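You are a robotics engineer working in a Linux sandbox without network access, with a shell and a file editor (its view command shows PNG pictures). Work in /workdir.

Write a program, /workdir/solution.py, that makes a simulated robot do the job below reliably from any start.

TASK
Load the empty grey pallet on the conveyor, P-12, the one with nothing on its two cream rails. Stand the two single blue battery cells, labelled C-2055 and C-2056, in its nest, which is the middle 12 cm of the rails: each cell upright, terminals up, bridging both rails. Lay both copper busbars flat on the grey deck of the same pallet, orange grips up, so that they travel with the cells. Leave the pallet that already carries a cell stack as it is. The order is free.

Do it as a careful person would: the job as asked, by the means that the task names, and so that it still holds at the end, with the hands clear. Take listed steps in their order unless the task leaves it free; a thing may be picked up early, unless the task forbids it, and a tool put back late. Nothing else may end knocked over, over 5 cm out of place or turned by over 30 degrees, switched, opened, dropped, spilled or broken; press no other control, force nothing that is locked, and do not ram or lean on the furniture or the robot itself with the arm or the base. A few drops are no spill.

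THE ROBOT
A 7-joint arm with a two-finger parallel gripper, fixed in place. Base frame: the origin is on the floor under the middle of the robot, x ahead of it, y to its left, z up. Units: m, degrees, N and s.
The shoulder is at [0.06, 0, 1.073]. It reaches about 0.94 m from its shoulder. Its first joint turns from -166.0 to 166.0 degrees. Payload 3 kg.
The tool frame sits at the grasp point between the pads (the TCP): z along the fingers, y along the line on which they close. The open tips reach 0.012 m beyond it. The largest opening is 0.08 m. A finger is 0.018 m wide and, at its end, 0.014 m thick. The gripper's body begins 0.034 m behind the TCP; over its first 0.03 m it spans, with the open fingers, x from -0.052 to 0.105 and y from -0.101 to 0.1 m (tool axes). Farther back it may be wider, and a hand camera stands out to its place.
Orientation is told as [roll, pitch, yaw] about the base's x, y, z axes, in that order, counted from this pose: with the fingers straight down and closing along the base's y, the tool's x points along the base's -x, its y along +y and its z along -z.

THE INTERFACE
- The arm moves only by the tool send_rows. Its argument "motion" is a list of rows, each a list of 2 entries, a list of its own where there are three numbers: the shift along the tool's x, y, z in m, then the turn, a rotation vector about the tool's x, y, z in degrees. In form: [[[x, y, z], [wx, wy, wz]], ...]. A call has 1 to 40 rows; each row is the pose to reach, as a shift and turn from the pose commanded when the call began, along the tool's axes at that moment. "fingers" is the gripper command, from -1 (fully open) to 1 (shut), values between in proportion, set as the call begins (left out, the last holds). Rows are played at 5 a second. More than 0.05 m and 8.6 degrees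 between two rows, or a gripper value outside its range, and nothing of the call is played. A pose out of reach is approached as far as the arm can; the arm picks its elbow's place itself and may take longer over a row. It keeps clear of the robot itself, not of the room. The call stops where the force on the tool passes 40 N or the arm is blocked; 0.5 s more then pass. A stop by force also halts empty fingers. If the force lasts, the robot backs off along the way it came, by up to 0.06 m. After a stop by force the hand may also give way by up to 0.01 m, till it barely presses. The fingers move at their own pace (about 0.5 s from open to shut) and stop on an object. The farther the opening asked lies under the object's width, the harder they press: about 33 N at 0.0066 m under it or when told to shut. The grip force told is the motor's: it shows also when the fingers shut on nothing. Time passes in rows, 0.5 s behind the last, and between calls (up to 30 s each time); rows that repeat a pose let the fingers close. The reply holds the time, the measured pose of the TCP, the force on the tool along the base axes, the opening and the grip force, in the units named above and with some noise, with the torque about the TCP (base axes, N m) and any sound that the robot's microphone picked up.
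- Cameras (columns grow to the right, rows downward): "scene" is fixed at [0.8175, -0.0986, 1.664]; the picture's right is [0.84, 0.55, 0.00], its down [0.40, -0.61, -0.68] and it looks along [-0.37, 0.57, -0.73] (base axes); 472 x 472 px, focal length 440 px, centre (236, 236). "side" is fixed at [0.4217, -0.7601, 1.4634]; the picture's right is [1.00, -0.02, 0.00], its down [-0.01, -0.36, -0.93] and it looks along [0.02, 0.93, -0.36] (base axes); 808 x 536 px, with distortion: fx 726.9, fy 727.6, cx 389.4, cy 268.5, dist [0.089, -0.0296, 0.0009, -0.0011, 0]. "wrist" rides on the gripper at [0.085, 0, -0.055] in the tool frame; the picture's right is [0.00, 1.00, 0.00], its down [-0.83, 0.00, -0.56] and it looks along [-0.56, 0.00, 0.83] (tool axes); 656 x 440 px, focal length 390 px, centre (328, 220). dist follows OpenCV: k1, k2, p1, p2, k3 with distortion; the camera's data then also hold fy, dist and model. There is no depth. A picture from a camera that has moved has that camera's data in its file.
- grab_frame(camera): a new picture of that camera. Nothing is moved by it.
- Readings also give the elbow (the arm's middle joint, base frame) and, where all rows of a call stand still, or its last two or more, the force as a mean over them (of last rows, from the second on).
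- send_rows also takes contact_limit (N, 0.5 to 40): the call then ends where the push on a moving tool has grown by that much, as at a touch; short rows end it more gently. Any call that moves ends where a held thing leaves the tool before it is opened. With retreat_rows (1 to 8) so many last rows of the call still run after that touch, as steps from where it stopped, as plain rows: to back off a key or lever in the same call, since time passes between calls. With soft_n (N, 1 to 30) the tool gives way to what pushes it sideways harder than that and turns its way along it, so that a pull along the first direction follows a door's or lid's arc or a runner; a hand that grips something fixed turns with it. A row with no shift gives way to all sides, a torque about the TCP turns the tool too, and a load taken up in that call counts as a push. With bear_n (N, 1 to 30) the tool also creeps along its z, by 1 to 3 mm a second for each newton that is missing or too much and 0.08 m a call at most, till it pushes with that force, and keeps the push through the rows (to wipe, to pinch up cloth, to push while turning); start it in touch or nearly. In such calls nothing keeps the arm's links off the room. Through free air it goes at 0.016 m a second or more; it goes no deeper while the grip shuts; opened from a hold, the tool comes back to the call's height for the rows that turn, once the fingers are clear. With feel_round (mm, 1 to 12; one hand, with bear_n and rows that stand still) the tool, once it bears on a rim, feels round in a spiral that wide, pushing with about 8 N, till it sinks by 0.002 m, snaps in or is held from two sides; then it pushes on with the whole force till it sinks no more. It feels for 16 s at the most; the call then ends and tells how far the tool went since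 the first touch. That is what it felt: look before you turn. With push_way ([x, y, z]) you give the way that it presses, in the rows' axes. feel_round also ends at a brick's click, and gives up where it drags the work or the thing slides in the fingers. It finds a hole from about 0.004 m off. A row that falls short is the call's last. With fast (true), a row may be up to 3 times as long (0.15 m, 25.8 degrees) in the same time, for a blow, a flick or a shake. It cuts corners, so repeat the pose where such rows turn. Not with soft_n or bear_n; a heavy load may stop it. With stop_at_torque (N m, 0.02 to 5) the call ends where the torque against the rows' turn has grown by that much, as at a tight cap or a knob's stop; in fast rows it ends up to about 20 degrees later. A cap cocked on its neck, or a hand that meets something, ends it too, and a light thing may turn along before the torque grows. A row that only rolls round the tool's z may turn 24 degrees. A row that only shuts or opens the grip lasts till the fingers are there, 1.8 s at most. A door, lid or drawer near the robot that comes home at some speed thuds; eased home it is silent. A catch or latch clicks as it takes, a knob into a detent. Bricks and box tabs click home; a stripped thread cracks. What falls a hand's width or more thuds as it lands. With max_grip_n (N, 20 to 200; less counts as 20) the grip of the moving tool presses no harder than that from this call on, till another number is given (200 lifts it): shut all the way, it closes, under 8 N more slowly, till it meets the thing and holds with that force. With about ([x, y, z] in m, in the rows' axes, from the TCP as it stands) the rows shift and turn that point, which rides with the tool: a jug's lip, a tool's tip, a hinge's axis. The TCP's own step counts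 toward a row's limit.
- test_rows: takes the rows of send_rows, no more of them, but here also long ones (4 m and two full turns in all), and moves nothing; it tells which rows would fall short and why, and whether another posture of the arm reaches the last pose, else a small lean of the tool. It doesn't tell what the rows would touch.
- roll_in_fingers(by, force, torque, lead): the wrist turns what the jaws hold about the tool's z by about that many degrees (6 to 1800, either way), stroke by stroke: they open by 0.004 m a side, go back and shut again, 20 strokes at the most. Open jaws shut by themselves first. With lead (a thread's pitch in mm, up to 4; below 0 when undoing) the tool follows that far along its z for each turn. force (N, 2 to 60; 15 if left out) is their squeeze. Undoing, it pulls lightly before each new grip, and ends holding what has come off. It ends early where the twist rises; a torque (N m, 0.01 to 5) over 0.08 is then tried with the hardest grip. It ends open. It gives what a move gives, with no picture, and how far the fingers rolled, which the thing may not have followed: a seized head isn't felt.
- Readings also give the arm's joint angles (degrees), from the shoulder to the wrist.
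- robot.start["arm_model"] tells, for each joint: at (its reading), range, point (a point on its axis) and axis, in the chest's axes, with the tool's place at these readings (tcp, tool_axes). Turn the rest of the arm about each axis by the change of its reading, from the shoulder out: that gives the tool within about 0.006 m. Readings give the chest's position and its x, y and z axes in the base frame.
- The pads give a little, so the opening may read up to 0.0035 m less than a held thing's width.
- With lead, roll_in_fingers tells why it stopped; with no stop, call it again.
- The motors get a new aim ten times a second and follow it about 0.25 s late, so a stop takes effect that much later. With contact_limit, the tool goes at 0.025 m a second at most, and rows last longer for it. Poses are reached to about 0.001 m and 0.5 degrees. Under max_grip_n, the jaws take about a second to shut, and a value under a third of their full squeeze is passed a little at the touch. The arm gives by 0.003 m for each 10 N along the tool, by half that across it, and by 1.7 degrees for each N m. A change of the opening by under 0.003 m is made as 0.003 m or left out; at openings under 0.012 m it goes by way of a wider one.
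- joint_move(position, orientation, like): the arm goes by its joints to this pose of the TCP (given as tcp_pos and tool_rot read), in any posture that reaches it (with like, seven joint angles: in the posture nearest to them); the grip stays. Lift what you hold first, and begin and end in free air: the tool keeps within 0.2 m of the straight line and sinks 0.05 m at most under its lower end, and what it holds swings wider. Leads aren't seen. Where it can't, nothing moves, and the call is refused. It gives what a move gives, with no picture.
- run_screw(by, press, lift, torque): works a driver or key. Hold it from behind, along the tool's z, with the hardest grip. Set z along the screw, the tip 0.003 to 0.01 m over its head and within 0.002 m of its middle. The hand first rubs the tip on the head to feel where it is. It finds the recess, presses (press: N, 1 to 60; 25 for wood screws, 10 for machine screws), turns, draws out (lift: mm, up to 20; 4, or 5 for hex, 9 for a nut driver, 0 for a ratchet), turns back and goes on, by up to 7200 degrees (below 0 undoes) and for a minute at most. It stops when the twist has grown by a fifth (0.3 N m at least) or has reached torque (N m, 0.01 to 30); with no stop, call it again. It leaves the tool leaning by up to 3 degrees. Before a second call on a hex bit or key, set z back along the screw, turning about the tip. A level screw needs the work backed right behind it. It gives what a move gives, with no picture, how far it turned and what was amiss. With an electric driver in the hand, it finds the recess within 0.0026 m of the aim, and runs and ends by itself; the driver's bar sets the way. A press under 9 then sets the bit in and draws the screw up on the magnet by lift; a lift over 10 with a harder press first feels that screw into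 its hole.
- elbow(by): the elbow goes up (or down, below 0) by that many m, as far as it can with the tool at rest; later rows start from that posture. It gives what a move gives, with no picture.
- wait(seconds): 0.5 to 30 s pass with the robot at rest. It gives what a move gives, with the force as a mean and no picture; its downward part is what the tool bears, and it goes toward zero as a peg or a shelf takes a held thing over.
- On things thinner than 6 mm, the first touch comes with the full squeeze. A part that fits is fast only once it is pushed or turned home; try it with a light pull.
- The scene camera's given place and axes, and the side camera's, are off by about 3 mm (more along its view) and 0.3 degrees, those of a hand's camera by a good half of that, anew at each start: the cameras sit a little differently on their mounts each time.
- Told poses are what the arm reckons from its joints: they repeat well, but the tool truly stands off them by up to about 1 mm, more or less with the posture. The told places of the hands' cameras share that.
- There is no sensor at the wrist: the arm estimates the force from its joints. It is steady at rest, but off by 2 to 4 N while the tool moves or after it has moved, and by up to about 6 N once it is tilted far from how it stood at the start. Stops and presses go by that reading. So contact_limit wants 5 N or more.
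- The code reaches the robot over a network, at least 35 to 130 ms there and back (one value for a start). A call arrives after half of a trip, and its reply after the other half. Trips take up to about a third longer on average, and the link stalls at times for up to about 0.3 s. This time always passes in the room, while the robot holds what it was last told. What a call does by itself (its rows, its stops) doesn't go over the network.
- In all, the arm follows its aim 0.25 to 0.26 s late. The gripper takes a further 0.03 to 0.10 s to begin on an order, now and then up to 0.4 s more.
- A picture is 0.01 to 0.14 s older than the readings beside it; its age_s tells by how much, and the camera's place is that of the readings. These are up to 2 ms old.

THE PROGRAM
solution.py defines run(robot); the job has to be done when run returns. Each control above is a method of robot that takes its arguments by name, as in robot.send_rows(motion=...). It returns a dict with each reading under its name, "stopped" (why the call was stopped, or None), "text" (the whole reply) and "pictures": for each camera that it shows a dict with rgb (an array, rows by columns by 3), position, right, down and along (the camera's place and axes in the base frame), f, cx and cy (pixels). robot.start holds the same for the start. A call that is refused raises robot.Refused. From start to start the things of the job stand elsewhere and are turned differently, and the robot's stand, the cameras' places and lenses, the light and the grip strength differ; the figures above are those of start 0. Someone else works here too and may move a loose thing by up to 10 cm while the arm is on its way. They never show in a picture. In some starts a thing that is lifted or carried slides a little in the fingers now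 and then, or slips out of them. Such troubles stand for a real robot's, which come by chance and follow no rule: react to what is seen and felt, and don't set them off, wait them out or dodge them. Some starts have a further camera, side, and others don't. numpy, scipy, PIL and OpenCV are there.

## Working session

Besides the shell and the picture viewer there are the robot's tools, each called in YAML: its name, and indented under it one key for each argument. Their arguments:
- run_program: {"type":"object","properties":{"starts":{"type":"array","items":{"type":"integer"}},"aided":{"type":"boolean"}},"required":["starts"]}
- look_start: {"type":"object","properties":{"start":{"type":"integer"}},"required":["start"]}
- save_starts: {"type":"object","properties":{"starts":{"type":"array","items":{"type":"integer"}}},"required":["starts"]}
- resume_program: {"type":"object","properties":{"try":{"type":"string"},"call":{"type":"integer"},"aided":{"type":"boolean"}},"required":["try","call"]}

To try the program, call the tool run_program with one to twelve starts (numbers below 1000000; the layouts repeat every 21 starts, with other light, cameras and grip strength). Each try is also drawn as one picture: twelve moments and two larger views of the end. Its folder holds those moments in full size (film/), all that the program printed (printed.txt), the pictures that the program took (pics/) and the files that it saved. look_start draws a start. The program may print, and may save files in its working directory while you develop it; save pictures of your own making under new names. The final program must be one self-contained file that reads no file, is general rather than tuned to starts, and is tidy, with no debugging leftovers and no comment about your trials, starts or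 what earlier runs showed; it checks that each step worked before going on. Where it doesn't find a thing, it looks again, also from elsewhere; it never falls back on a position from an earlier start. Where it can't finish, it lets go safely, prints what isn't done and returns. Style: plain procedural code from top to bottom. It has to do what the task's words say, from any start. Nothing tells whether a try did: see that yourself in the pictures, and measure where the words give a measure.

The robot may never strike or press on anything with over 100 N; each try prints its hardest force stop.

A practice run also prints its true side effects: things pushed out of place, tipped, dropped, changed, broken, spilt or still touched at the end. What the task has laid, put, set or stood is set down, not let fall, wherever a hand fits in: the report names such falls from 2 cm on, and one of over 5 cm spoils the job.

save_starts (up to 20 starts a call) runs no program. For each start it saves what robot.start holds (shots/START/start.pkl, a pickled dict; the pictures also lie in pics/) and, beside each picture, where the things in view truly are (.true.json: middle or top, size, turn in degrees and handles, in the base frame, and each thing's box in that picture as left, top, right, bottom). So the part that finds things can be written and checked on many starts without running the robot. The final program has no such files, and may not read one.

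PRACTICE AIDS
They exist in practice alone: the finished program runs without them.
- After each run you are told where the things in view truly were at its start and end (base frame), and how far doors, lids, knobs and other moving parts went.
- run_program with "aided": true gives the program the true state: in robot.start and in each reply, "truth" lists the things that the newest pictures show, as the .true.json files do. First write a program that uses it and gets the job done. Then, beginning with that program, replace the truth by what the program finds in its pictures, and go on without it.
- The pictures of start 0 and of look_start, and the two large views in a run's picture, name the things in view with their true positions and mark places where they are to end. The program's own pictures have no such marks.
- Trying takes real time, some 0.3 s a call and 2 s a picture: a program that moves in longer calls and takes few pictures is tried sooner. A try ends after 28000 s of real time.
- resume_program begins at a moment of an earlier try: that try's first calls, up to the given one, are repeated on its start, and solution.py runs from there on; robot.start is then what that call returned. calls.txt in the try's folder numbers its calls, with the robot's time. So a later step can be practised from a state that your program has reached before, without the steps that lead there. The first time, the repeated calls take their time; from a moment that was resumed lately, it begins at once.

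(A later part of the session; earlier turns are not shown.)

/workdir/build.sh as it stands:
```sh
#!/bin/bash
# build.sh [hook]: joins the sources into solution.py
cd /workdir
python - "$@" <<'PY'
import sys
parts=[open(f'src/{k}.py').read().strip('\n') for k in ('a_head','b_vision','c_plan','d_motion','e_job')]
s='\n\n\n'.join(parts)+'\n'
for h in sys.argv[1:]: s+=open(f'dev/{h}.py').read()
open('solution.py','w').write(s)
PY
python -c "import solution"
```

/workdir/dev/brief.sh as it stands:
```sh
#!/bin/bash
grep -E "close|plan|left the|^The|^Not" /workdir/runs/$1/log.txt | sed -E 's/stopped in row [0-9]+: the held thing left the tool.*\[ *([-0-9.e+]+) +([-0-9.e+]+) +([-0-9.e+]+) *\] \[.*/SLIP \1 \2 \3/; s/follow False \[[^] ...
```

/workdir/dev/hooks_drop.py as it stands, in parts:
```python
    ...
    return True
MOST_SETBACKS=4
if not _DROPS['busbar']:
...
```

resume_program:
  try: "031_start310"
  call: 61
  aided: true

```text
start 310: the program ran to its end; ended at 242 s after 46 calls; force stops 0; side effects: none; picture: runs/046_start310/film.png
truly, at the start (base frame, m): copper busbar middle [0.645, -0.423, 0.859], turned 33.0 degrees; workpiece pallet middle [0.707, 0.278, 0.916], turned 0.0 degrees; copper busbar middle [0.791, -0.44, 0.86], turned 133.0 degrees; battery cell middle [0.78, -0.195, 0.9], turned -70.0 degrees; pallet P-12 nest top [0.707, 0.287, 0.951], turned 0.0 degrees; battery cell middle [0.736, -0.304, 0.9], turned 5.0 degrees
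truly, at the end (base frame, m): copper busbar middle [0.645, -0.423, 0.859], turned 33.0 degrees; workpiece pallet middle [0.707, 0.278, 0.916], turned 0.0 degrees; copper busbar middle [0.791, -0.44, 0.86], turned 133.0 degrees; battery cell middle [0.706, 0.254, 0.998], turned 0.0 degrees; battery cell middle [0.707, 0.322, 0.998], turned 0.0 degrees

CELLS DONE
```

resume_program:
  try: "031_start314"
  call: 20
  aided: true

```text
start 314: the program ran to its end; ended at 337 s after 101 calls; force stops 0; side effects: cell tipped; cell was dropped, not set down; battery cell was let fall 15 cm into its place; picture: runs/047_start314/film.png
truly, at the start (base frame, m): copper busbar middle [0.769, -0.344, 0.858], turned 77.0 degrees; workpiece pallet middle [0.757, 0.278, 0.916], turned 0.0 degrees; copper busbar middle [0.681, -0.389, 0.859], turned 64.0 degrees; battery cell middle [0.661, -0.257, 0.9], turned 124.0 degrees; pallet P-12 nest top [0.757, 0.287, 0.951], turned 0.0 degrees; battery cell middle [0.811, -0.182, 0.9], turned -129.0 degrees
truly, at the end (base frame, m): copper busbar middle [0.769, -0.344, 0.858], turned 77.0 degrees; workpiece pallet middle [0.757, 0.278, 0.916], turned 0.0 degrees; copper busbar middle [0.681, -0.389, 0.859], turned 64.0 degrees; battery cell middle [0.721, 0.009, 0.873], turned 145.0 degrees; pallet P-12 nest top [0.757, 0.287, 0.951], turned 0.0 degrees; battery cell middle [0.757, 0.321, 0.998], turned -180.0 degrees; cell stack middle [1.016, -0.291, 0.985], turned 0.0 degrees
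Not done: 1 of 2 cells stand in the nest. | Not done: 0 of 2 busbars lie on the deck.
```

```bash
cd /workdir && for r in runs/04[67]_*; do dev/brief.sh ${r#runs/} 6; done
```

```text
close cell [6, -143, 972] yaw -5 tilt 81 sc 0.58 err [1, 0, 0]/82 plan [0, 0, 84] 0.022 0.033 cost 1.2 pivot plan-shut 22.1 
close cell [11, -104, 998] yaw 174 tilt 0 sc 0.60 err [1, 1, 0]/0 plan [0, -4, -6] 0.0265 0.044 cost 3.6 [ 0. -34.] plan-shut 26.5

close cell [56, -468, 900] yaw 51 tilt 3 sc 0.61 err [1, 1, 0]/1 plan [0, -4, 51] 0.0265 0.044 cost 1.1 [-0. 34.] plan-shut 26.6 
close cell [-23, -275, 875] yaw 133 tilt 67 sc 0.50 err [0, 1, 0]/68 plan [0, 0, 30] 0.022 0.033 cost 5.0 pivot plan-shut 27.7 SLIP 30. -299. 913. 
close cell [-37, -278, 874] yaw 145 tilt 64 sc 0.56 err [-2, 0, 1]/62 
close cell [-36, -277, 873] yaw 144 tilt 63 sc 0.53 err [-1, 1, 0]/62 
close cell [-36, -278, 874] yaw 144 tilt 64 sc 0.57 err [-2, 0, 1]/62 
```

```bash
cd /workdir && sed -i "s/^_DROPS=.*_rng=/_DROPS={'busbar':1,'cell':0}; _YR=(-0.37,-0.16); _rng=/; s/^MOST_SETBACKS=4/MOST_SETBACKS=7/" dev/hooks_drop.py && ./build.sh hooks_log hooks_drop
```

```text
(no output)
```

run_program:
  starts: [320,321,322,323,324,325,326,327,328,329]
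  aided: true

```text
start 320: the program ran to its end; ended at 424 s after 167 calls; force stops 0; side effects: none; picture: runs/048_start320/film.png
truly, at the start (base frame, m): copper busbar middle [0.739, 0.149, 0.859], turned 69.0 degrees; workpiece pallet middle [0.339, 0.661, 0.916], turned 45.0 degrees; copper busbar middle [0.867, 0.192, 0.859], turned -85.0 degrees; battery cell middle [0.661, 0.306, 0.898], turned -44.0 degrees; pallet P-12 nest top [0.332, 0.668, 0.951], turned 45.0 degrees; battery cell middle [0.7, 0.338, 0.898], turned 140.0 degrees
truly, at the end (base frame, m): copper busbar middle [0.452, 0.568, 0.906], turned -45.0 degrees; workpiece pallet middle [0.339, 0.661, 0.916], turned 45.0 degrees; copper busbar middle [0.429, 0.545, 0.906], turned 135.0 degrees; battery cell middle [0.356, 0.642, 0.998], turned 45.0 degrees; pallet P-12 nest top [0.332, 0.668, 0.951], turned 45.0 degrees; battery cell middle [0.309, 0.692, 0.998], turned -136.0 degrees
DROP b [10, -178, 950] -> [7, -178, 906] y89 t0
doubt | cell lost | doubt | busbar lost | busbar lost

start 321: the program ran to its end; ended at 384 s after 150 calls; force stops 0; side effects: none; picture: runs/048_start321/film.png
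truly, at the start (base frame, m): copper busbar middle [0.704, -0.445, 0.859], turned -134.0 degrees; workpiece pallet middle [0.757, 0.278, 0.916], turned 0.0 degrees; copper busbar middle [0.796, -0.355, 0.858], turned 100.0 degrees; battery cell middle [0.723, -0.16, 0.9], turned 0.0 degrees; pallet P-12 nest top [0.757, 0.287, 0.951], turned 0.0 degrees; battery cell middle [0.731, -0.239, 0.898], turned -157.0 degrees
truly, at the end (base frame, m): copper busbar middle [0.738, 0.131, 0.906], turned -89.0 degrees; workpiece pallet middle [0.757, 0.278, 0.916], turned 0.0 degrees; copper busbar middle [0.769, 0.129, 0.906], turned 90.0 degrees; battery cell middle [0.755, 0.32, 0.998], turned 0.0 degrees; pallet P-12 nest top [0.757, 0.287, 0.951], turned 0.0 degrees; battery cell middle [0.756, 0.251, 0.998], turned 180.0 degrees
DROP b [-1, -285, 961] -> [9, -300, 817] y-79 t0

start 322: the program ran to its end; ended at 281 s after 119 calls; force stops 0; side effects: none; picture: runs/048_start322/film.png
truly, at the start (base frame, m): copper busbar middle [0.712, 0.223, 0.86], turned -161.0 degrees; workpiece pallet middle [0.339, 0.732, 0.916], turned 45.0 degrees; copper busbar middle [0.879, 0.281, 0.859], turned -180.0 degrees; battery cell middle [0.684, 0.404, 0.898], turned 8.0 degrees; pallet P-12 nest top [0.332, 0.738, 0.951], turned 45.0 degrees; battery cell middle [0.73, 0.33, 0.898], turned 45.0 degrees
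truly, at the end (base frame, m): copper busbar middle [0.452, 0.638, 0.906], turned 135.0 degrees; workpiece pallet middle [0.339, 0.732, 0.916], turned 45.0 degrees; copper busbar middle [0.428, 0.614, 0.906], turned -45.0 degrees; battery cell middle [0.31, 0.762, 0.998], turned 45.0 degrees; pallet P-12 nest top [0.332, 0.738, 0.951], turned 45.0 degrees; battery cell middle [0.359, 0.714, 0.998], turned 45.0 degrees
DROP b [0, -212, 960] -> [3, -212, 906] y98 t0

start 323: the program ran to its end; ended at 332 s after 132 calls; force stops 0; side effects: none; picture: runs/048_start323/film.png
truly, at the start (base frame, m): copper busbar middle [0.751, 0.353, 0.859], turned -48.0 degrees; workpiece pallet middle [0.303, 0.696, 0.916], turned 45.0 degrees; copper busbar middle [0.734, 0.146, 0.86], turned 61.0 degrees; battery cell middle [0.575, 0.369, 0.9], turned 54.0 degrees; pallet P-12 nest top [0.297, 0.703, 0.951], turned 45.0 degrees; battery cell middle [0.612, 0.265, 0.9], turned 87.0 degrees
truly, at the end (base frame, m): copper busbar middle [0.388, 0.66, 0.906], turned -46.0 degrees; workpiece pallet middle [0.303, 0.696, 0.916], turned 45.0 degrees; copper busbar middle [0.392, 0.581, 0.906], turned 135.0 degrees; battery cell middle [0.32, 0.679, 0.998], turned 45.0 degrees; pallet P-12 nest top [0.297, 0.703, 0.951], turned 45.0 degrees; battery cell middle [0.271, 0.727, 0.998], turned 45.0 degrees
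DROP b [15, -166, 1001] -> [17, -166, 906] y-87 t0
busbar lost | busbar lost

start 324: the program ran to its end; ended at 469 s after 188 calls; force stops 0; side effects: none; picture: runs/048_start324/film.png
truly, at the start (base frame, m): copper busbar middle [0.822, -0.013, 0.859], turned 107.0 degrees; workpiece pallet middle [0.339, 0.52, 0.916], turned 45.0 degrees; copper busbar middle [0.88, 0.038, 0.859], turned -37.0 degrees; battery cell middle [0.686, 0.21, 0.9], turned -106.0 degrees; pallet P-12 nest top [0.332, 0.526, 0.951], turned 45.0 degrees; battery cell middle [0.728, 0.123, 0.898], turned -136.0 degrees
truly, at the end (base frame, m): copper busbar middle [0.452, 0.426, 0.906], turned 135.0 degrees; workpiece pallet middle [0.339, 0.52, 0.916], turned 45.0 degrees; copper busbar middle [0.429, 0.403, 0.906], turned -45.0 degrees; battery cell middle [0.309, 0.55, 0.998], turned -135.0 degrees; pallet P-12 nest top [0.332, 0.526, 0.951], turned 45.0 degrees; battery cell middle [0.358, 0.501, 0.998], turned -135.0 degrees
DROP b [-5, -364, 951] -> [10, -301, 817] y83 t180

start 325: the program ran to its end; ended at 416 s after 159 calls; force stops 0; side effects: none; picture: runs/048_start325/film.png
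truly, at the start (base frame, m): copper busbar middle [0.689, 0.187, 0.86], turned 26.0 degrees; workpiece pallet middle [0.303, 0.696, 0.916], turned 45.0 degrees; copper busbar middle [0.785, 0.247, 0.858], turned -135.0 degrees; battery cell middle [0.587, 0.322, 0.899], turned 119.0 degrees; pallet P-12 nest top [0.297, 0.703, 0.951], turned 45.0 degrees; battery cell middle [0.711, 0.339, 0.898], turned -20.0 degrees
truly, at the end (base frame, m): copper busbar middle [0.414, 0.604, 0.906], turned 135.0 degrees; workpiece pallet middle [0.303, 0.696, 0.916], turned 45.0 degrees; copper busbar middle [0.393, 0.583, 0.906], turned 136.0 degrees; battery cell middle [0.32, 0.68, 0.998], turned 45.0 degrees; pallet P-12 nest top [0.297, 0.703, 0.951], turned 45.0 degrees; battery cell middle [0.272, 0.727, 0.998], turned 45.0 degrees
DROP b [14, -226, 1000] -> [27, -306, 817] y63 t0
busbar lost

start 326: the program ran to its end; ended at 341 s after 135 calls; force stops 0; side effects: none; picture: runs/048_start326/film.png
truly, at the start (base frame, m): copper busbar middle [0.733, 0.155, 0.858], turned 136.0 degrees; workpiece pallet middle [0.303, 0.696, 0.916], turned 45.0 degrees; copper busbar middle [0.789, 0.259, 0.858], turned -13.0 degrees; battery cell middle [0.648, 0.353, 0.898], turned -145.0 degrees; pallet P-12 nest top [0.297, 0.703, 0.951], turned 45.0 degrees; battery cell middle [0.702, 0.295, 0.898], turned -137.0 degrees
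truly, at the end (base frame, m): copper busbar middle [0.393, 0.581, 0.906], turned -45.0 degrees; workpiece pallet middle [0.303, 0.696, 0.916], turned 45.0 degrees; copper busbar middle [0.414, 0.603, 0.906], turned -45.0 degrees; battery cell middle [0.272, 0.727, 0.998], turned -135.0 degrees; pallet P-12 nest top [0.297, 0.703, 0.951], turned 45.0 degrees; battery cell middle [0.32, 0.679, 0.998], turned -135.0 degrees
DROP b [0, -232, 950] -> [30, -286, 817] y-105 t0

start 327: the program ran to its end; ended at 426 s after 168 calls; force stops 0; side effects: none; picture: runs/048_start327/film.png
truly, at the start (base frame, m): copper busbar middle [0.765, 0.024, 0.858], turned -82.0 degrees; workpiece pallet middle [0.339, 0.52, 0.916], turned 45.0 degrees; copper busbar middle [0.874, 0.066, 0.859], turned 168.0 degrees; battery cell middle [0.635, 0.154, 0.9], turned 39.0 degrees; pallet P-12 nest top [0.332, 0.526, 0.951], turned 45.0 degrees; battery cell middle [0.733, 0.14, 0.9], turned 27.0 degrees
truly, at the end (base frame, m): copper busbar middle [0.449, 0.427, 0.906], turned -45.0 degrees; workpiece pallet middle [0.339, 0.52, 0.916], turned 45.0 degrees; copper busbar middle [0.425, 0.403, 0.906], turned 135.0 degrees; battery cell middle [0.355, 0.502, 0.998], turned 46.0 degrees; pallet P-12 nest top [0.332, 0.526, 0.951], turned 45.0 degrees; battery cell middle [0.307, 0.55, 0.998], turned 45.0 degrees
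DROP b [-8, -324, 950] -> [14, -370, 863] y-83 t2
busbar lost

start 328: the program ran to its end; ended at 249 s after 108 calls; force stops 0; side effects: none; picture: runs/048_start328/film.png
truly, at the start (base frame, m): copper busbar middle [0.683, -0.481, 0.859], turned 46.0 degrees; workpiece pallet middle [0.757, 0.228, 0.916], turned 0.0 degrees; copper busbar middle [0.753, -0.395, 0.858], turned -169.0 degrees; battery cell middle [0.737, -0.243, 0.898], turned -166.0 degrees; pallet P-12 nest top [0.757, 0.237, 0.951], turned 0.0 degrees; battery cell middle [0.8, -0.3, 0.9], turned 0.0 degrees
truly, at the end (base frame, m): copper busbar middle [0.771, 0.082, 0.906], turned 90.0 degrees; workpiece pallet middle [0.757, 0.228, 0.916], turned 0.0 degrees; copper busbar middle [0.74, 0.082, 0.906], turned -90.0 degrees; battery cell middle [0.757, 0.201, 0.998], turned -180.0 degrees; pallet P-12 nest top [0.757, 0.237, 0.951], turned 0.0 degrees; battery cell middle [0.756, 0.269, 0.998], turned 0.0 degrees
DROP b [3, -217, 950] -> [-2, -217, 906] y85 t0

start 329: the program ran to its end; ended at 347 s after 146 calls; force stops 0; side effects: none; picture: runs/048_start329/film.png
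truly, at the start (base frame, m): copper busbar middle [0.782, 0.237, 0.858], turned -162.0 degrees; workpiece pallet middle [0.339, 0.732, 0.916], turned 45.0 degrees; copper busbar middle [0.729, 0.319, 0.858], turned 153.0 degrees; battery cell middle [0.627, 0.4, 0.9], turned 45.0 degrees; pallet P-12 nest top [0.332, 0.738, 0.951], turned 45.0 degrees; battery cell middle [0.776, 0.375, 0.899], turned -51.0 degrees
truly, at the end (base frame, m): copper busbar middle [0.428, 0.617, 0.906], turned 135.0 degrees; workpiece pallet middle [0.339, 0.732, 0.916], turned 45.0 degrees; copper busbar middle [0.449, 0.637, 0.906], turned 135.0 degrees; battery cell middle [0.307, 0.762, 0.998], turned 45.0 degrees; pallet P-12 nest top [0.332, 0.738, 0.951], turned 45.0 degrees; battery cell middle [0.355, 0.714, 0.998], turned 45.0 degrees
DROP b [-2, -356, 951] -> [-18, -381, 862] y-194 t2
cell lost | cell lost
```

```bash
cd /workdir && cat build.sh && wc -l src/* && awk 'length>120{print FILENAME": "FNR": "length}' src/*.py; cat src/a_head.py
```

```text
#!/bin/bash
# build.sh [hook]: joins the sources into solution.py
cd /workdir
python - "$@" <<'PY'
import sys
parts=[open(f'src/{k}.py').read().strip('\n') for k in ('a_head','b_vision','c_plan','d_motion','e_job')]
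s='\n\n\n'.join(parts)+'\n'
for h in sys.argv[1:]: s+=open(f'dev/{h}.py').read()
open('solution.py','w').write(s)
PY
python -c "import solution"
  205 src/a_head.py
  309 src/b_vision.py
  268 src/c_plan.py
   96 src/d_motion.py
  217 src/e_job.py
 1095 total
"""Load the empty pallet with two battery cells and two copper busbars.

Poses are 4 x 4 matrices in the base frame. The hand's frame has its origin at
the TCP, x pointing away from the wrist camera, y along the closing line and z
up the wrist. The pallet's frame has its origin on the floor under the nest, x
across the rails away from the robot and y along them, away from the tray.
A thing is a dict of its "kind" and its "pose"; its frame lies in its middle,
with x along its length and z toward its terminals or its grip.
"""

from itertools import product

import cv2
import numpy as np
from numpy.linalg import inv, norm
from scipy.spatial.transform import Rotation


# ---------------------------------------------------------------- dimensions

def boxes(*rows):
    """Boxes in m, from rows of x0, x1, y0, y1, z0, z1 in mm."""
    return np.array(rows, float).reshape(-1, 3, 2) / 1000


def mirrored(*rows):
    """The boxes together with their mirror images in x and in y."""
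    both = [[*sorted((sx * x0, sx * x1)), *sorted((sy * y0, sy * y1)), z0, z1]
            for x0, x1, y0, y1, z0, z1 in rows for sx in (1, -1) for sy in (1, -1)]
    return boxes(*np.unique(both, axis=0))


WELL_Z, TRAY_Z, DECK_Z, RAIL_Z = 0.81, 0.851, 0.899, 0.951

SHAPES = {
    "cell": mirrored((-74, 74, -13.25, 13.25, -47.5, 43.5),     # can
                     (44, 66, -9, 9, 43.5, 47.5)),              # terminals
    "busbar": boxes((-45, 45, -10.5, 10.5, -7, -4),             # copper
                    (-22, 22, -12.5, 12.5, -7, 7)),             # grip
    "pallet": mirrored((47.5, 77.5, -190, 190, 899, 951),       # rails
                       (47.5, 77.5, 63, 77, 951, 961),          # ends of the nest
                       (77.5, 85.5, 22, 48, 933, 961),          # side tabs
                       (53, 77.5, 175, 190, 951, 963)),         # end blocks
}

# What stands around the empty pallet, in its frame.
STATION = boxes((-115, 115, -232, 210, 600, 899),               # its deck
                (-215, -115, -230, -190, 600, 900),             # its stopper
                (-160, 135, -950, -344, 600, 851),              # tray
                (-160, -97, -344, -232, 600, 851),              # near and far belt
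                (65, 135, -344, -232, 600, 851),
                (-97, 65, -344, -260, 600, 810),                # the well between them
                (-44, -20, -288, -260, 600, 843),               # sensor in the well
                (-97, 65, -260, -232, 600, 851),                # fittings behind it
                (-400, -160, -950, -232, 600, 872),             # fittings beside the tray
                (135, 400, -815, -345, 600, 887),               # loaded pallet
                (173, 345, -772, -384, 600, 950),               # its rails
                (178, 340, -660, -495, 600, 1040))              # its stack
POST = boxes((150, 260, -350, -240, 600, 1800))                 # cable post

HAND = boxes((-21, 21, -101, 101, 34, 47),                      # body, in three tiers
             (-26, 26, -101, 101, 47, 56),
             (-32, 32, -101, 101, 56, 110),
             (30, 52, -15, 15, 45, 110),                        # box on its front
             (-105, -65, -45, 45, 50, 100),                     # camera
             (-55, 55, -55, 55, 110, 280))                      # wrist

# Where the things go, as x, y, z and yaw in the pallet's frame.
PLACES = {
    "cell": [(0, 0.034, RAIL_Z + 0.0475, 0), (0, -0.034, RAIL_Z + 0.0475, 0)],
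    "busbar": [(x, y, DECK_Z + 0.007, 90) for y in (-0.154, 0.154) for x in (0.013, -0.019)],
}

# Where the hand stands to look, in the pallet's frame: at the pallet, at the tray, then from other sides.
VIEWS = [(-0.045, -0.02, 1.17, 0), (-0.18, -0.57, 1.151, 0), (-0.05, -0.36, 1.17, -90),
         (-0.06, -0.68, 1.17, 90), (-0.04, -0.3, 1.17, 90), (-0.02, 0.1, 1.17, -90)]
VIEW_ALONG_RAILS = (-0.02, -0.15, 1.17, 90)

SHOULDER = np.array([0.06, 0, 1.073])
TOOL_AXES = np.array([-1, 1, -1])       # signs that take the hand's axes to the tool's
CEILING = 1.35                          # the hand travels no higher
HOVER = {"cell": 0.075, "busbar": 0.1}  # distance of the last look from a grip
RELEASE = 0.012                         # how far the fingers open to let go
MOST_STEPS = 40                         # in all
MOST_SETBACKS = 10                      # failed steps in a row


# ------------------------------------------------------------------ geometry

def pose(x=0.0, y=0.0, z=0.0, roll=0.0, pitch=0.0, yaw=0.0):
    """A pose, or a stack of them, from a place and angles in degrees."""
    values = np.stack(np.broadcast_arrays(x, y, z, roll, pitch, yaw), -1).astype(float)
    result = np.zeros(values.shape[:-1] + (4, 4))
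    result[..., :3, :3] = Rotation.from_euler("xyz", values[..., 3:], degrees=True).as_matrix()
    result[..., :3, 3] = values[..., :3]
    result[..., 3, 3] = 1
    return result


def transform(frame, points):
    return np.asarray(points, float) @ frame[:3, :3].T + frame[:3, 3]


def raised(frame, height):
    return pose(z=height) @ frame


def heading(vector):
    return np.degrees(np.arctan2(vector[1], vector[0]))


def levelled(frame):
    """The level frame at the same place and with the same yaw."""
    return pose(*frame[:3, 3], yaw=heading(frame[:3, 0]))


def distance(a, b):
    return norm(a[:3, 3] - b[:3, 3])


def wrist_turn(hand):
    """The hand's yaw against the arm's direction, within the wrist's range."""
    return (heading(hand[:3, 0]) - heading(hand[:3, 3] - SHOULDER) + 135) % 360 - 135


def between(start, goal, step=0.04):
    """Hand poses on the straight way to the goal, turning as the wrist allows."""
    ends = []
    for hand in (start, goal):
        roll, pitch, _ = Rotation.from_matrix(hand[:3, :3]).as_euler("xyz", degrees=True)
        ends.append(np.r_[hand[:3, 3], roll, pitch, heading(hand[:3, 3] - SHOULDER) + wrist_turn(hand)])
    change = ends[1] - ends[0]
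    count = int(max(norm(change[:3]) / step, np.abs(change[3:]).sum() / 7.5)) + 1
    return list(pose(*(ends[0] + np.outer(np.arange(1, count + 1) / count, change)).T))


def solid(thing):
    return thing["pose"], SHAPES[thing["kind"]]


def station(job):
    return [(job["pallet"], shape) for shape in (STATION, SHAPES["pallet"], POST)]


def hand_shape(opening):
    y = opening * 500
    return np.vstack([HAND, mirrored((-9, 9, y, y + 14, -12, 5), (-9, 9, y, y + 20, 5, 13),
                                     (-10, 10, y, y + 26, 13, 34))])


def skin(shape, spacing=0.015):
    """Points over the undersides and the upright edges of the boxes."""
    points = []
    for box in shape:
        x, y, z = (np.linspace(low, high, int((high - low) / spacing) + 2) for low, high in box)
        points += [*product(x, y, z[:1]), *product(box[0], box[1], z[1:])]
    return np.array(points)


def gap(points, solids):
    """The least distance from the points to the solids; below zero inside one."""
    least = 1.0
    for frame, shape in solids:
        local = transform(inv(frame), points)[:, None]
        least = min(least, np.maximum(shape[..., 0] - local, local - shape[..., 1]).max(-1).min())
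    return least


def reachable(hand):
    """Whether the arm gets its wrist, 0.207 m over the TCP, to this pose."""
    arm = transform(hand, (0, 0, 0.207)) - SHOULDER
    along = arm @ hand[:3, 2]
    stretch = np.hypot(along, np.sqrt(arm @ arm - along ** 2) - 0.088)
    return stretch < 0.712 and -105 < wrist_turn(hand) < 185


def drawn_in(hand):
    """The pose, brought nearer to the shoulder as far as the arm's reach needs it."""
    inward = (SHOULDER - hand[:3, 3]) * (1, 1, 0)
    for _ in range(60):
        if reachable(hand):
            break
        hand = pose(*(0.003 * inward / norm(inward))) @ hand
    return hand


def attitude(thing):
    """How a thing lies: "upright", on its "side" or "over" on its top."""
    up = thing["pose"][2, 2]
    return "upright" if up > 0.7 else "side" if up > -0.7 else "over"


def in_place(job, thing):
    local = inv(job["pallet"]) @ thing["pose"]
    x, y, z = local[:3, 3]
    if thing["kind"] == "cell":
        return (local[2, 2] > np.cos(np.radians(3)) and abs(local[1, 0]) < 0.1
                and abs(x) < 0.008 and abs(abs(y) - 0.034) < 0.011 and abs(z - 0.0475 - RAIL_Z) < 0.005)
    return (local[2, 2] > np.cos(np.radians(8)) and abs(x) < 0.04 and abs(y) < 0.19
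            and abs(z - 0.007 - DECK_Z) < 0.008)


def settled(job, thing):
    """Whether a thing is in its place and was set down there, rather than having fallen into it."""
    return in_place(job, thing) and any(distance(thing["pose"], laid) < 0.015 for laid in job["laid"])
```

```bash
cd /workdir && sed -n 1,420p src/b_vision.py
```

```text
# -------------------------------------------------------------------- vision

def outline(spacing, *parts):
    """A model for the cameras: points along the edges of a thing's coloured faces.

    A part is some boxes, those of their faces that have its colour ("x" is the
    low side, "X" the high one), and how much it is expected to exceed what
    surrounds it in lightness, warmth and chroma. Each point gets a row of its
    place, the way out of the face, a normal that has to face the camera for the
    edge to show, one that has to face away from it, and the expected contrast.
    """
    normals = dict(zip("xyzXYZ", np.vstack([-np.eye(3), np.eye(3)])))
    every = np.vstack([shape for shape, _, _ in parts])
    rows = []
    for shape, faces, contrast in parts:
        for box, face, side in product(shape, faces, normals):
            front, beside = normals[face], normals[side]
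            if front @ beside:
                continue
            along = np.abs(np.cross(front, beside))
            half = (box[:, 1] - box[:, 0]) / 2
            count = max(3, round(2 * half @ along / spacing))
            for share in (np.arange(count) + 0.5) / count * 2 - 1:
                point = box.mean(1) + half * (front + beside + share * along)
                out, back = (front + beside, beside) if side in faces else (beside, -front)
                beyond = point + 0.0005 * (front + beside)
                if gap(beyond[None], [(np.eye(4), every)]) > 0:
                    rows.append([*point, *out, *front, *back, *contrast])
    return np.array(rows, np.float32)


ALL = "xyzXYZ"
CELL_PARTS = [(mirrored((-73.8, 73.8, -13, 13, -47.5, 43)), "xyzXY", (0, -2, 0)),       # blue can
              (mirrored((-35.5, 35.5, -13, 13, -13, 23)), "yY", (0.7, 1, 0)),           # side labels
              (mirrored((-74.2, 74.2, -11.3, 11.3, -3.2, 9.5)), "xX", (0.7, 1, 0)),     # end labels
              (mirrored((44, 66.2, -9, 9, 43, 47.5)), "Z", (1.5, 0, 0)),                # terminals
              (mirrored((-10.2, 10.2, -5.2, 5.2, 43, 43.5)), "Z", (1.5, 0, 0))]         # vent
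BUSBAR_PARTS = [(mirrored((-45, 45, -10.7, 10.7, -7, -4)), ALL, (0, 0.6, 1)),           # copper
                (mirrored((-21, 21, -11.5, 11.5, -5, 6)), ALL, (0, 0.3, 1.2)),          # grip
                (mirrored((-21.5, 21.5, -11, 11, -7.2, -7)), "z", (0, 0.3, 1.2))]       # its underside
RAILS = mirrored((47.5, 77.5, -190, 190, 899, 951))
MODELS = {
    "cell": outline(0.012, *CELL_PARTS),
    "held cell": outline(0.004, *CELL_PARTS),
    "busbar": outline(0.008, *BUSBAR_PARTS),
    "rails": outline(0.05, (RAILS, ALL, (0, 12, 0)), (RAILS, "Z", (2, 0, 0))),
    "pallet": outline(0.025, (SHAPES["pallet"], ALL, (0, 12, 0)), (SHAPES["pallet"], "Z", (3, 0, 0))),
}
LEAST_SCORE = {"cell": 0.4, "held cell": 0.36, "busbar": 0.42, "pallet": 0.4}

ON_SUPPORT = (0.002, 0.002, 0, 1.5, 1.5, 2, 0)      # how far a fit lets a resting thing stray
ASKEW = (0.003, 0.003, 0, 4, 4, 2, 0.008)           # and a thing that is propped up
MOST_AFLOAT = {"cell": 0.04, "busbar": 0.005}       # how far over its support it may be found

# The ways a thing comes to rest: its roll, and the height of its middle.
RESTS = {"cell": {"upright": (0, 0.0475), "side": (90, 0.01325)},
         "busbar": {"upright": (0, 0.007), "side": (90, 0.0125), "over": (180, 0.007)}}

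# Where things may rest: x and y ranges in the pallet's frame, and the height.
SUPPORTS = [((-0.09, 0.06), (-0.34, -0.26), WELL_Z), ((-0.24, 0.14), (-0.88, -0.24), TRAY_Z),
            ((-0.11, 0.11), (-0.23, 0.21), DECK_Z), ((-0.08, 0.08), (-0.19, 0.19), RAIL_Z)]


def make_view(picture):
    """A picture as layers of lightness, warmth, chroma and free depth, with its projection."""
    rgb = cv2.GaussianBlur(picture["rgb"].astype(np.float32), (0, 0), 0.7) + 12
    light, tints = np.log(rgb.mean(2)), np.log(rgb[..., :1] / rgb[..., 1:])
    tints -= np.median(tints[light > np.median(light)], 0)
    warm = np.minimum(tints[..., 1], 0.25 + 3 * np.maximum(tints[..., 0], 0))      # red over blue, but not yellow
    layers = np.dstack([light, warm, warm * rgb.mean(2) / 150, np.full_like(warm, 9)])
    eye, axes = np.array(picture["position"]), np.array([picture[key] for key in ("right", "down", "along")])
    lens = np.array([[picture["f"], 0, picture["cx"] - 0.5], [0, picture["f"], picture["cy"] - 0.5], [0, 0, 1]])
    return {"layers": layers, "eye": eye, "f": picture["f"], "matrix": lens @ np.c_[axes, -axes @ eye]}


def screened(view, solids, ahead=0.0):
    """The view with all marked as hidden that lies behind these solids, or up to so far before them."""
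    height, width = view["layers"].shape[:2]
    v, u = np.mgrid[1.5:height:4, 1.5:width:4]
    rays = np.dstack([u, v, np.ones_like(u)]) @ inv(view["matrix"][:, :3]).T
    depth = np.full(u.shape, 9, np.float32)
    for frame, shape in solids:
        origin, ways = transform(inv(frame), view["eye"]), rays @ frame[:3, :3]
        for box in shape + (-0.002, 0.002):
            hits = (box - origin[:, None]) / ways[..., None]
            near, far = hits.min(-1).max(-1), hits.max(-1).min(-1)
            depth = np.where((0 < near) & (near < far), np.minimum(depth, near - ahead), depth)
    layers = view["layers"].copy()
    depth = cv2.resize(depth, (width, height), interpolation=cv2.INTER_NEAREST)
    layers[..., 3] = np.minimum(layers[..., 3], depth)
    return dict(view, layers=layers)


def sample(view, projected):
    """The layers at projected points, given as (pose, 3, point); all zero outside the picture."""
    depth = np.maximum(projected[:, 2], 1e-4)
    return cv2.remap(view["layers"], projected[:, 0] / depth, projected[:, 1] / depth, cv2.INTER_LINEAR)


def fitness(view, model, poses, reach=0.0):
    """How well the model's edges match the view at each pose, from -1 to 1.

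    The picture is compared just inside and just outside each edge, this far
    from it or a pixel at least. A view that has a "partner" is judged with it.
    """
    point, out, front, back, contrast = np.split(model, (3, 6, 9, 12), 1)
    eye = np.einsum("nji,nj->ni", poses[:, :3, :3], view["eye"] - poses[:, :3, 3]).astype(np.float32)
    facing = (eye @ front.T > (point * front).sum(1)) & (eye @ back.T < (point * back).sum(1))
    matrix = (view["matrix"] @ poses).astype(np.float32)
    edge = matrix[..., :3] @ point.T + matrix[..., 3:]
    step = matrix[..., :3] @ out.T * np.maximum(np.float32(reach), edge[:, 2:] / np.float32(view["f"]))
    inside, outside = sample(view, edge - step), sample(view, edge + step)
    shown = facing & (edge[:, 2] < np.minimum(inside[..., 3], outside[..., 3]))
    match = np.tanh(np.einsum("npl,pl->np", (inside - outside)[..., :3], contrast))
    scores = (match * shown).sum(1) / (0.7 * shown.sum(1) + 0.3 * facing.sum(1) + 1)
    return (scores + fitness(view["partner"], model, poses, reach)) / 2 if "partner" in view else scores


def strayed(view, start, offsets):
    """Poses off the start by these rows of x, y, z, roll, pitch, yaw in its level frame, and toward the camera."""
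    level = levelled(start)
    ray = transform(inv(level), view["eye"])
    place = offsets[:, :3] + offsets[:, 6:] * ray / norm(ray)
    return level @ pose(*place.T, *offsets[:, 3:6].T) @ inv(level) @ start


def fit(view, model, start, spread, reach=0.004):
    """The best pose near the start, by the cross-entropy method. The spread is a row of likely offsets."""
    random = np.random.default_rng(0)
    mean, root = np.zeros(7), np.eye(7)
    for shrink in 0.8 ** np.arange(16):
        draws = mean + random.standard_normal((120, 7)) @ root.T
        scores = fitness(view, model, strayed(view, start, draws * spread), reach * shrink)
        best = draws[np.argsort(scores - 0.002 * (draws ** 2).sum(1))[-15:]]
        scatter = 0.6 * (best - mean).T @ (best - mean) / len(best) + 0.25 * root @ root.T
        mean, root = best.mean(0), np.linalg.cholesky(scatter)
    return strayed(view, start, mean[None] * spread)[0]


def rating(view, model, frame):
    """The fitness of a single pose, forgiving up to two pixels."""
    reach = 1.7 * norm(transform(frame, model[:, :3].mean(0)) - view["eye"]) / view["f"]
    return fitness(view, model, frame[None], max(reach, 0.0006))[0]


def grid(*ranges):
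    """All combinations of the values, as one array for each range."""
    return [values.ravel() for values in np.meshgrid(*ranges)]


def shortlist(view, model, poses, reach, keep):
    """The poses that match best, the best first."""
    scores = [fitness(view, model, poses[first:first + 2000], reach) for first in range(0, len(poses), 2000)]
    return poses[np.argsort(-np.concatenate(scores))[:keep]]


def search(view, model, poses, spread, reach, tries):
    """The best of some fits, begun at those poses that match well and are unlike each other."""
    poses = shortlist(view, model, poses, reach, 500)
    fits = []
    while len(poses) and len(fits) < tries:
        fits.append(fit(view, model, poses[0], spread, reach))
        apart = np.abs((poses - poses[0]) @ (model[::20, :3] @ np.eye(3, 4) + (0, 0, 0, 1)).T).max((1, 2))
        poses = poses[apart > 2.5 * reach]
    return max(fits, key=lambda frame: rating(view, model, frame))


def sample_at(view, points):
    """The layers where these points of the room appear."""
    projected = (view["matrix"][:, :3] @ points.T + view["matrix"][:, 3:]).astype(np.float32)
    return np.concatenate([sample(view, projected[None, :, first:first + 30000])[0]
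                           for first in range(0, len(points), 30000)])


def spot_pallet(view):
    """The likeliest pose within reach of a pallet whose rails are bare all along, or None."""
    x, y, turn = grid(np.arange(-0.95, 0.95, 0.015), np.arange(-0.95, 0.95, 0.015), np.arange(-90, 90, 5))
    poses = pose(x, y, yaw=heading((x, y)) + turn)[np.abs(np.hypot(x, y) - 0.7) < 0.25]
    tops = np.array(grid((-0.0625, 0.0625), np.linspace(-0.17, 0.17, 7), RAIL_Z, 1))
    warm = sample_at(view, (poses @ tops)[:, :3].transpose(0, 2, 1).reshape(-1, 3))[:, 1]
    cream = np.exp(-((warm - 0.13) / 0.08) ** 2).reshape(len(poses), -1).mean(1)
    likely = np.argsort(-cream)[:1500]
    scores = fitness(view, MODELS["rails"], poses[likely], 0.01) * cream[likely]
    return poses[likely[scores.argmax()]] if scores.max() > 0.22 else None


def measure_pallet(view, guess):
    """The pallet's pose in a close view, searched for around the guess."""
    x, y, yaw = grid(np.arange(-0.04, 0.04, 0.004), np.arange(-0.12, 0.12, 0.004), np.arange(-7.5, 8, 1.5))
    poses = shortlist(view, MODELS["rails"], guess @ pose(x, y, yaw=yaw), 0.004, 500)
    return search(view, MODELS["pallet"], poses, (0.002, 0.002, 0.002, 0, 0, 0.7, 0), 0.003, 3)


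def resting(kind, lie, spots, yaws):
    """The poses of a thing that rests in this way on these spots with these yaws."""
    roll, height = RESTS[kind][lie]
    poses = np.repeat(pose(z=height, roll=roll, yaw=yaws)[None], len(spots), 0)
    poses[..., :3, 3] += spots[:, None]
    return poses.reshape(-1, 4, 4)


def supported(pallet, kind, frame):
    """Whether a thing in this pose is about as high as a support under it."""
    points = transform(inv(pallet) @ frame, skin(SHAPES[kind]))
    low, high = points.min(0), points.max(0)
    return any(x0 < high[0] and low[0] < x1 and y0 < high[1] and low[1] < y1 and -0.004 < low[2] - z < MOST_AFLOAT[kind]
               for (x0, x1), (y0, y1), z in SUPPORTS)


def propped(view, pallet, thing, aside, least):
    """The thing leaning on something, up to so far off the view's line of sight to it; None under the least score."""
    kind, model = thing["kind"], MODELS[thing["kind"]]
    random = np.random.default_rng(0)
    offsets = random.uniform(-1, 1, (12000, 7)) * (aside, aside, 0, 28, 28, 12, 0.05)
    starts = [levelled(thing["pose"]) @ pose(roll=roll) for roll in (0, 90, -90, 180)[:len(RESTS[kind]) + 1]]
    poses = np.vstack([strayed(view, start, offsets) for start in starts])
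    best = search(view, model, shortlist(view, model[::3], poses, 0.005, 2000), ASKEW, 0.004, 6)
    best = fit(view, model, best, ASKEW, 0.002)
    score = rating(view, model, best)
    return dict(thing, pose=best, score=score) if score > least and supported(pallet, kind, best) else None


def measure(view, pallet, thing):
    """The thing as the view shows it near where it is thought to be, or None.

    It counts as upright only where that matches clearly best, and is taken to
    rest on the nearest support unless a propped-up pose matches clearly better.
    """
    kind, model = thing["kind"], MODELS[thing["kind"]]
    foot = thing["pose"][:3, 3] - (0, 0, RESTS[kind][attitude(thing)][1])
    support = min((z for _, _, z in SUPPORTS), key=lambda z: abs(z - foot[2]))
    foot = view["eye"] + (foot - view["eye"]) * (support - view["eye"][2]) / (foot[2] - view["eye"][2])
    spots = foot + np.transpose(grid(*[np.arange(-0.015, 0.016, 0.003)] * 2, 0))
    yaws = heading(thing["pose"][:3, 0]) + np.add(*grid(np.arange(-15, 16, 3), (0, 180)))
    fits = {lie: search(view, model, resting(kind, lie, spots, yaws), ON_SUPPORT, 0.003, 2) for lie in RESTS[kind]}
    best = fits[max(fits, key=lambda lie: rating(view, model, fits[lie]) - 0.05 * (lie == "upright"))]
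    score = rating(view, model, best)
    free = fit(view, model, best, ASKEW)
    if supported(pallet, kind, free) and rating(view, model, free) > score + 0.06:
        best, score = free, rating(view, model, free)
    seen = {"kind": kind, "pose": best, "score": score, "view": view}
    if score > LEAST_SCORE[kind]:
        return seen
    return propped(view, pallet, seen, 0.012, LEAST_SCORE[kind] + 0.06) if score > 0.2 else None


def remeasure(view, pallet, thing):
    """The thing in a close view, or None. Where its height is in doubt, the view that it was found in settles it."""
    model = MODELS[thing["kind"]]
    seen = measure(view, pallet, thing)
    both = dict(thing["view"], partner=view)
    score = rating(both, model, seen["pose"]) if seen else 0
    if score < 0.6:
        other = propped(both, pallet, thing, 0.007, score + 0.05)
        least = max(LEAST_SCORE[thing["kind"]], seen["score"] - 0.07 if seen else 0)
        if other and rating(view, model, other["pose"]) > least:
            return other
    return seen


def find_things(view, pallet):
    """The cells and busbars that the view shows on the supports around the pallet."""
    spots = np.vstack([transform(pallet, np.transpose(grid(np.arange(*x, 0.006), np.arange(*y, 0.006), z)))
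                       for x, y, z in SUPPORTS])
    view = screened(view, [(pallet, SHAPES["pallet"])])
    found = []
    for kind in RESTS:
        model, poses = MODELS[kind], []
        for lie, (_, height) in RESTS[kind].items():
            _, warm, _, depth = sample_at(view, spots + (0, 0, height)).T
            likely = spots[(depth > 0) & ((warm > 0.6) | (kind == "cell"))]
            if len(likely):
                yaws = np.arange(0, 360 if lie == "side" else 180, 6)
                poses.append(shortlist(view, model[::5], resting(kind, lie, likely, yaws), 0.005, 3000))
        unexplained = screened(view, [solid(thing) for thing in found])
        for _ in range(3 if poses else 0):
            guess = search(unexplained, model, np.vstack(poses), ON_SUPPORT, 0.004, 8)
            thing = measure(unexplained, pallet, {"kind": kind, "pose": guess})
            if not thing:
                break
            found.append(thing)
            unexplained = screened(unexplained, [solid(thing)], 0.1)
    return found


def distinct(things):
    """The two best seen things of each kind, none of them counted twice."""
    kept = []
    for thing in sorted(things, key=lambda thing: -thing["score"]):
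        alike = [other for other in kept if other["kind"] == thing["kind"]]
        if len(alike) < 2 and gap(thing["pose"][None, :3, 3], [solid(other) for other in alike]) > 0.005:
            kept.append(thing)
    return kept


def measure_held(view, hand, held, along, down):
    """The pose in the hand of the cell that it holds; as believed before if the view leaves doubt.

    It is searched for up to so far along its length and so far down.
    """
    model = MODELS["held cell"]
    x, y, z, pitch = grid(np.arange(-along, along, 0.0015), np.linspace(-0.004, 0.004, 5),
                          np.arange(-down, 0.005, 0.002), (-3, 0, 3))
    poses = shortlist(view, model[::5], hand @ pose(x, y, z, pitch=pitch) @ held, 0.0015, 1000)
    seen = search(view, model, poses, (0.001, 0.001, 0.001, 1.5, 1, 0.3, 0), 0.0012, 6)
    if rating(view, model, seen) < LEAST_SCORE["held cell"]:
        return held
    change = inv(hand) @ seen @ inv(held)
    return pose(change[0, 3], 0, change[2, 3], pitch=-np.degrees(np.arcsin(change[2, 0]))) @ held
```

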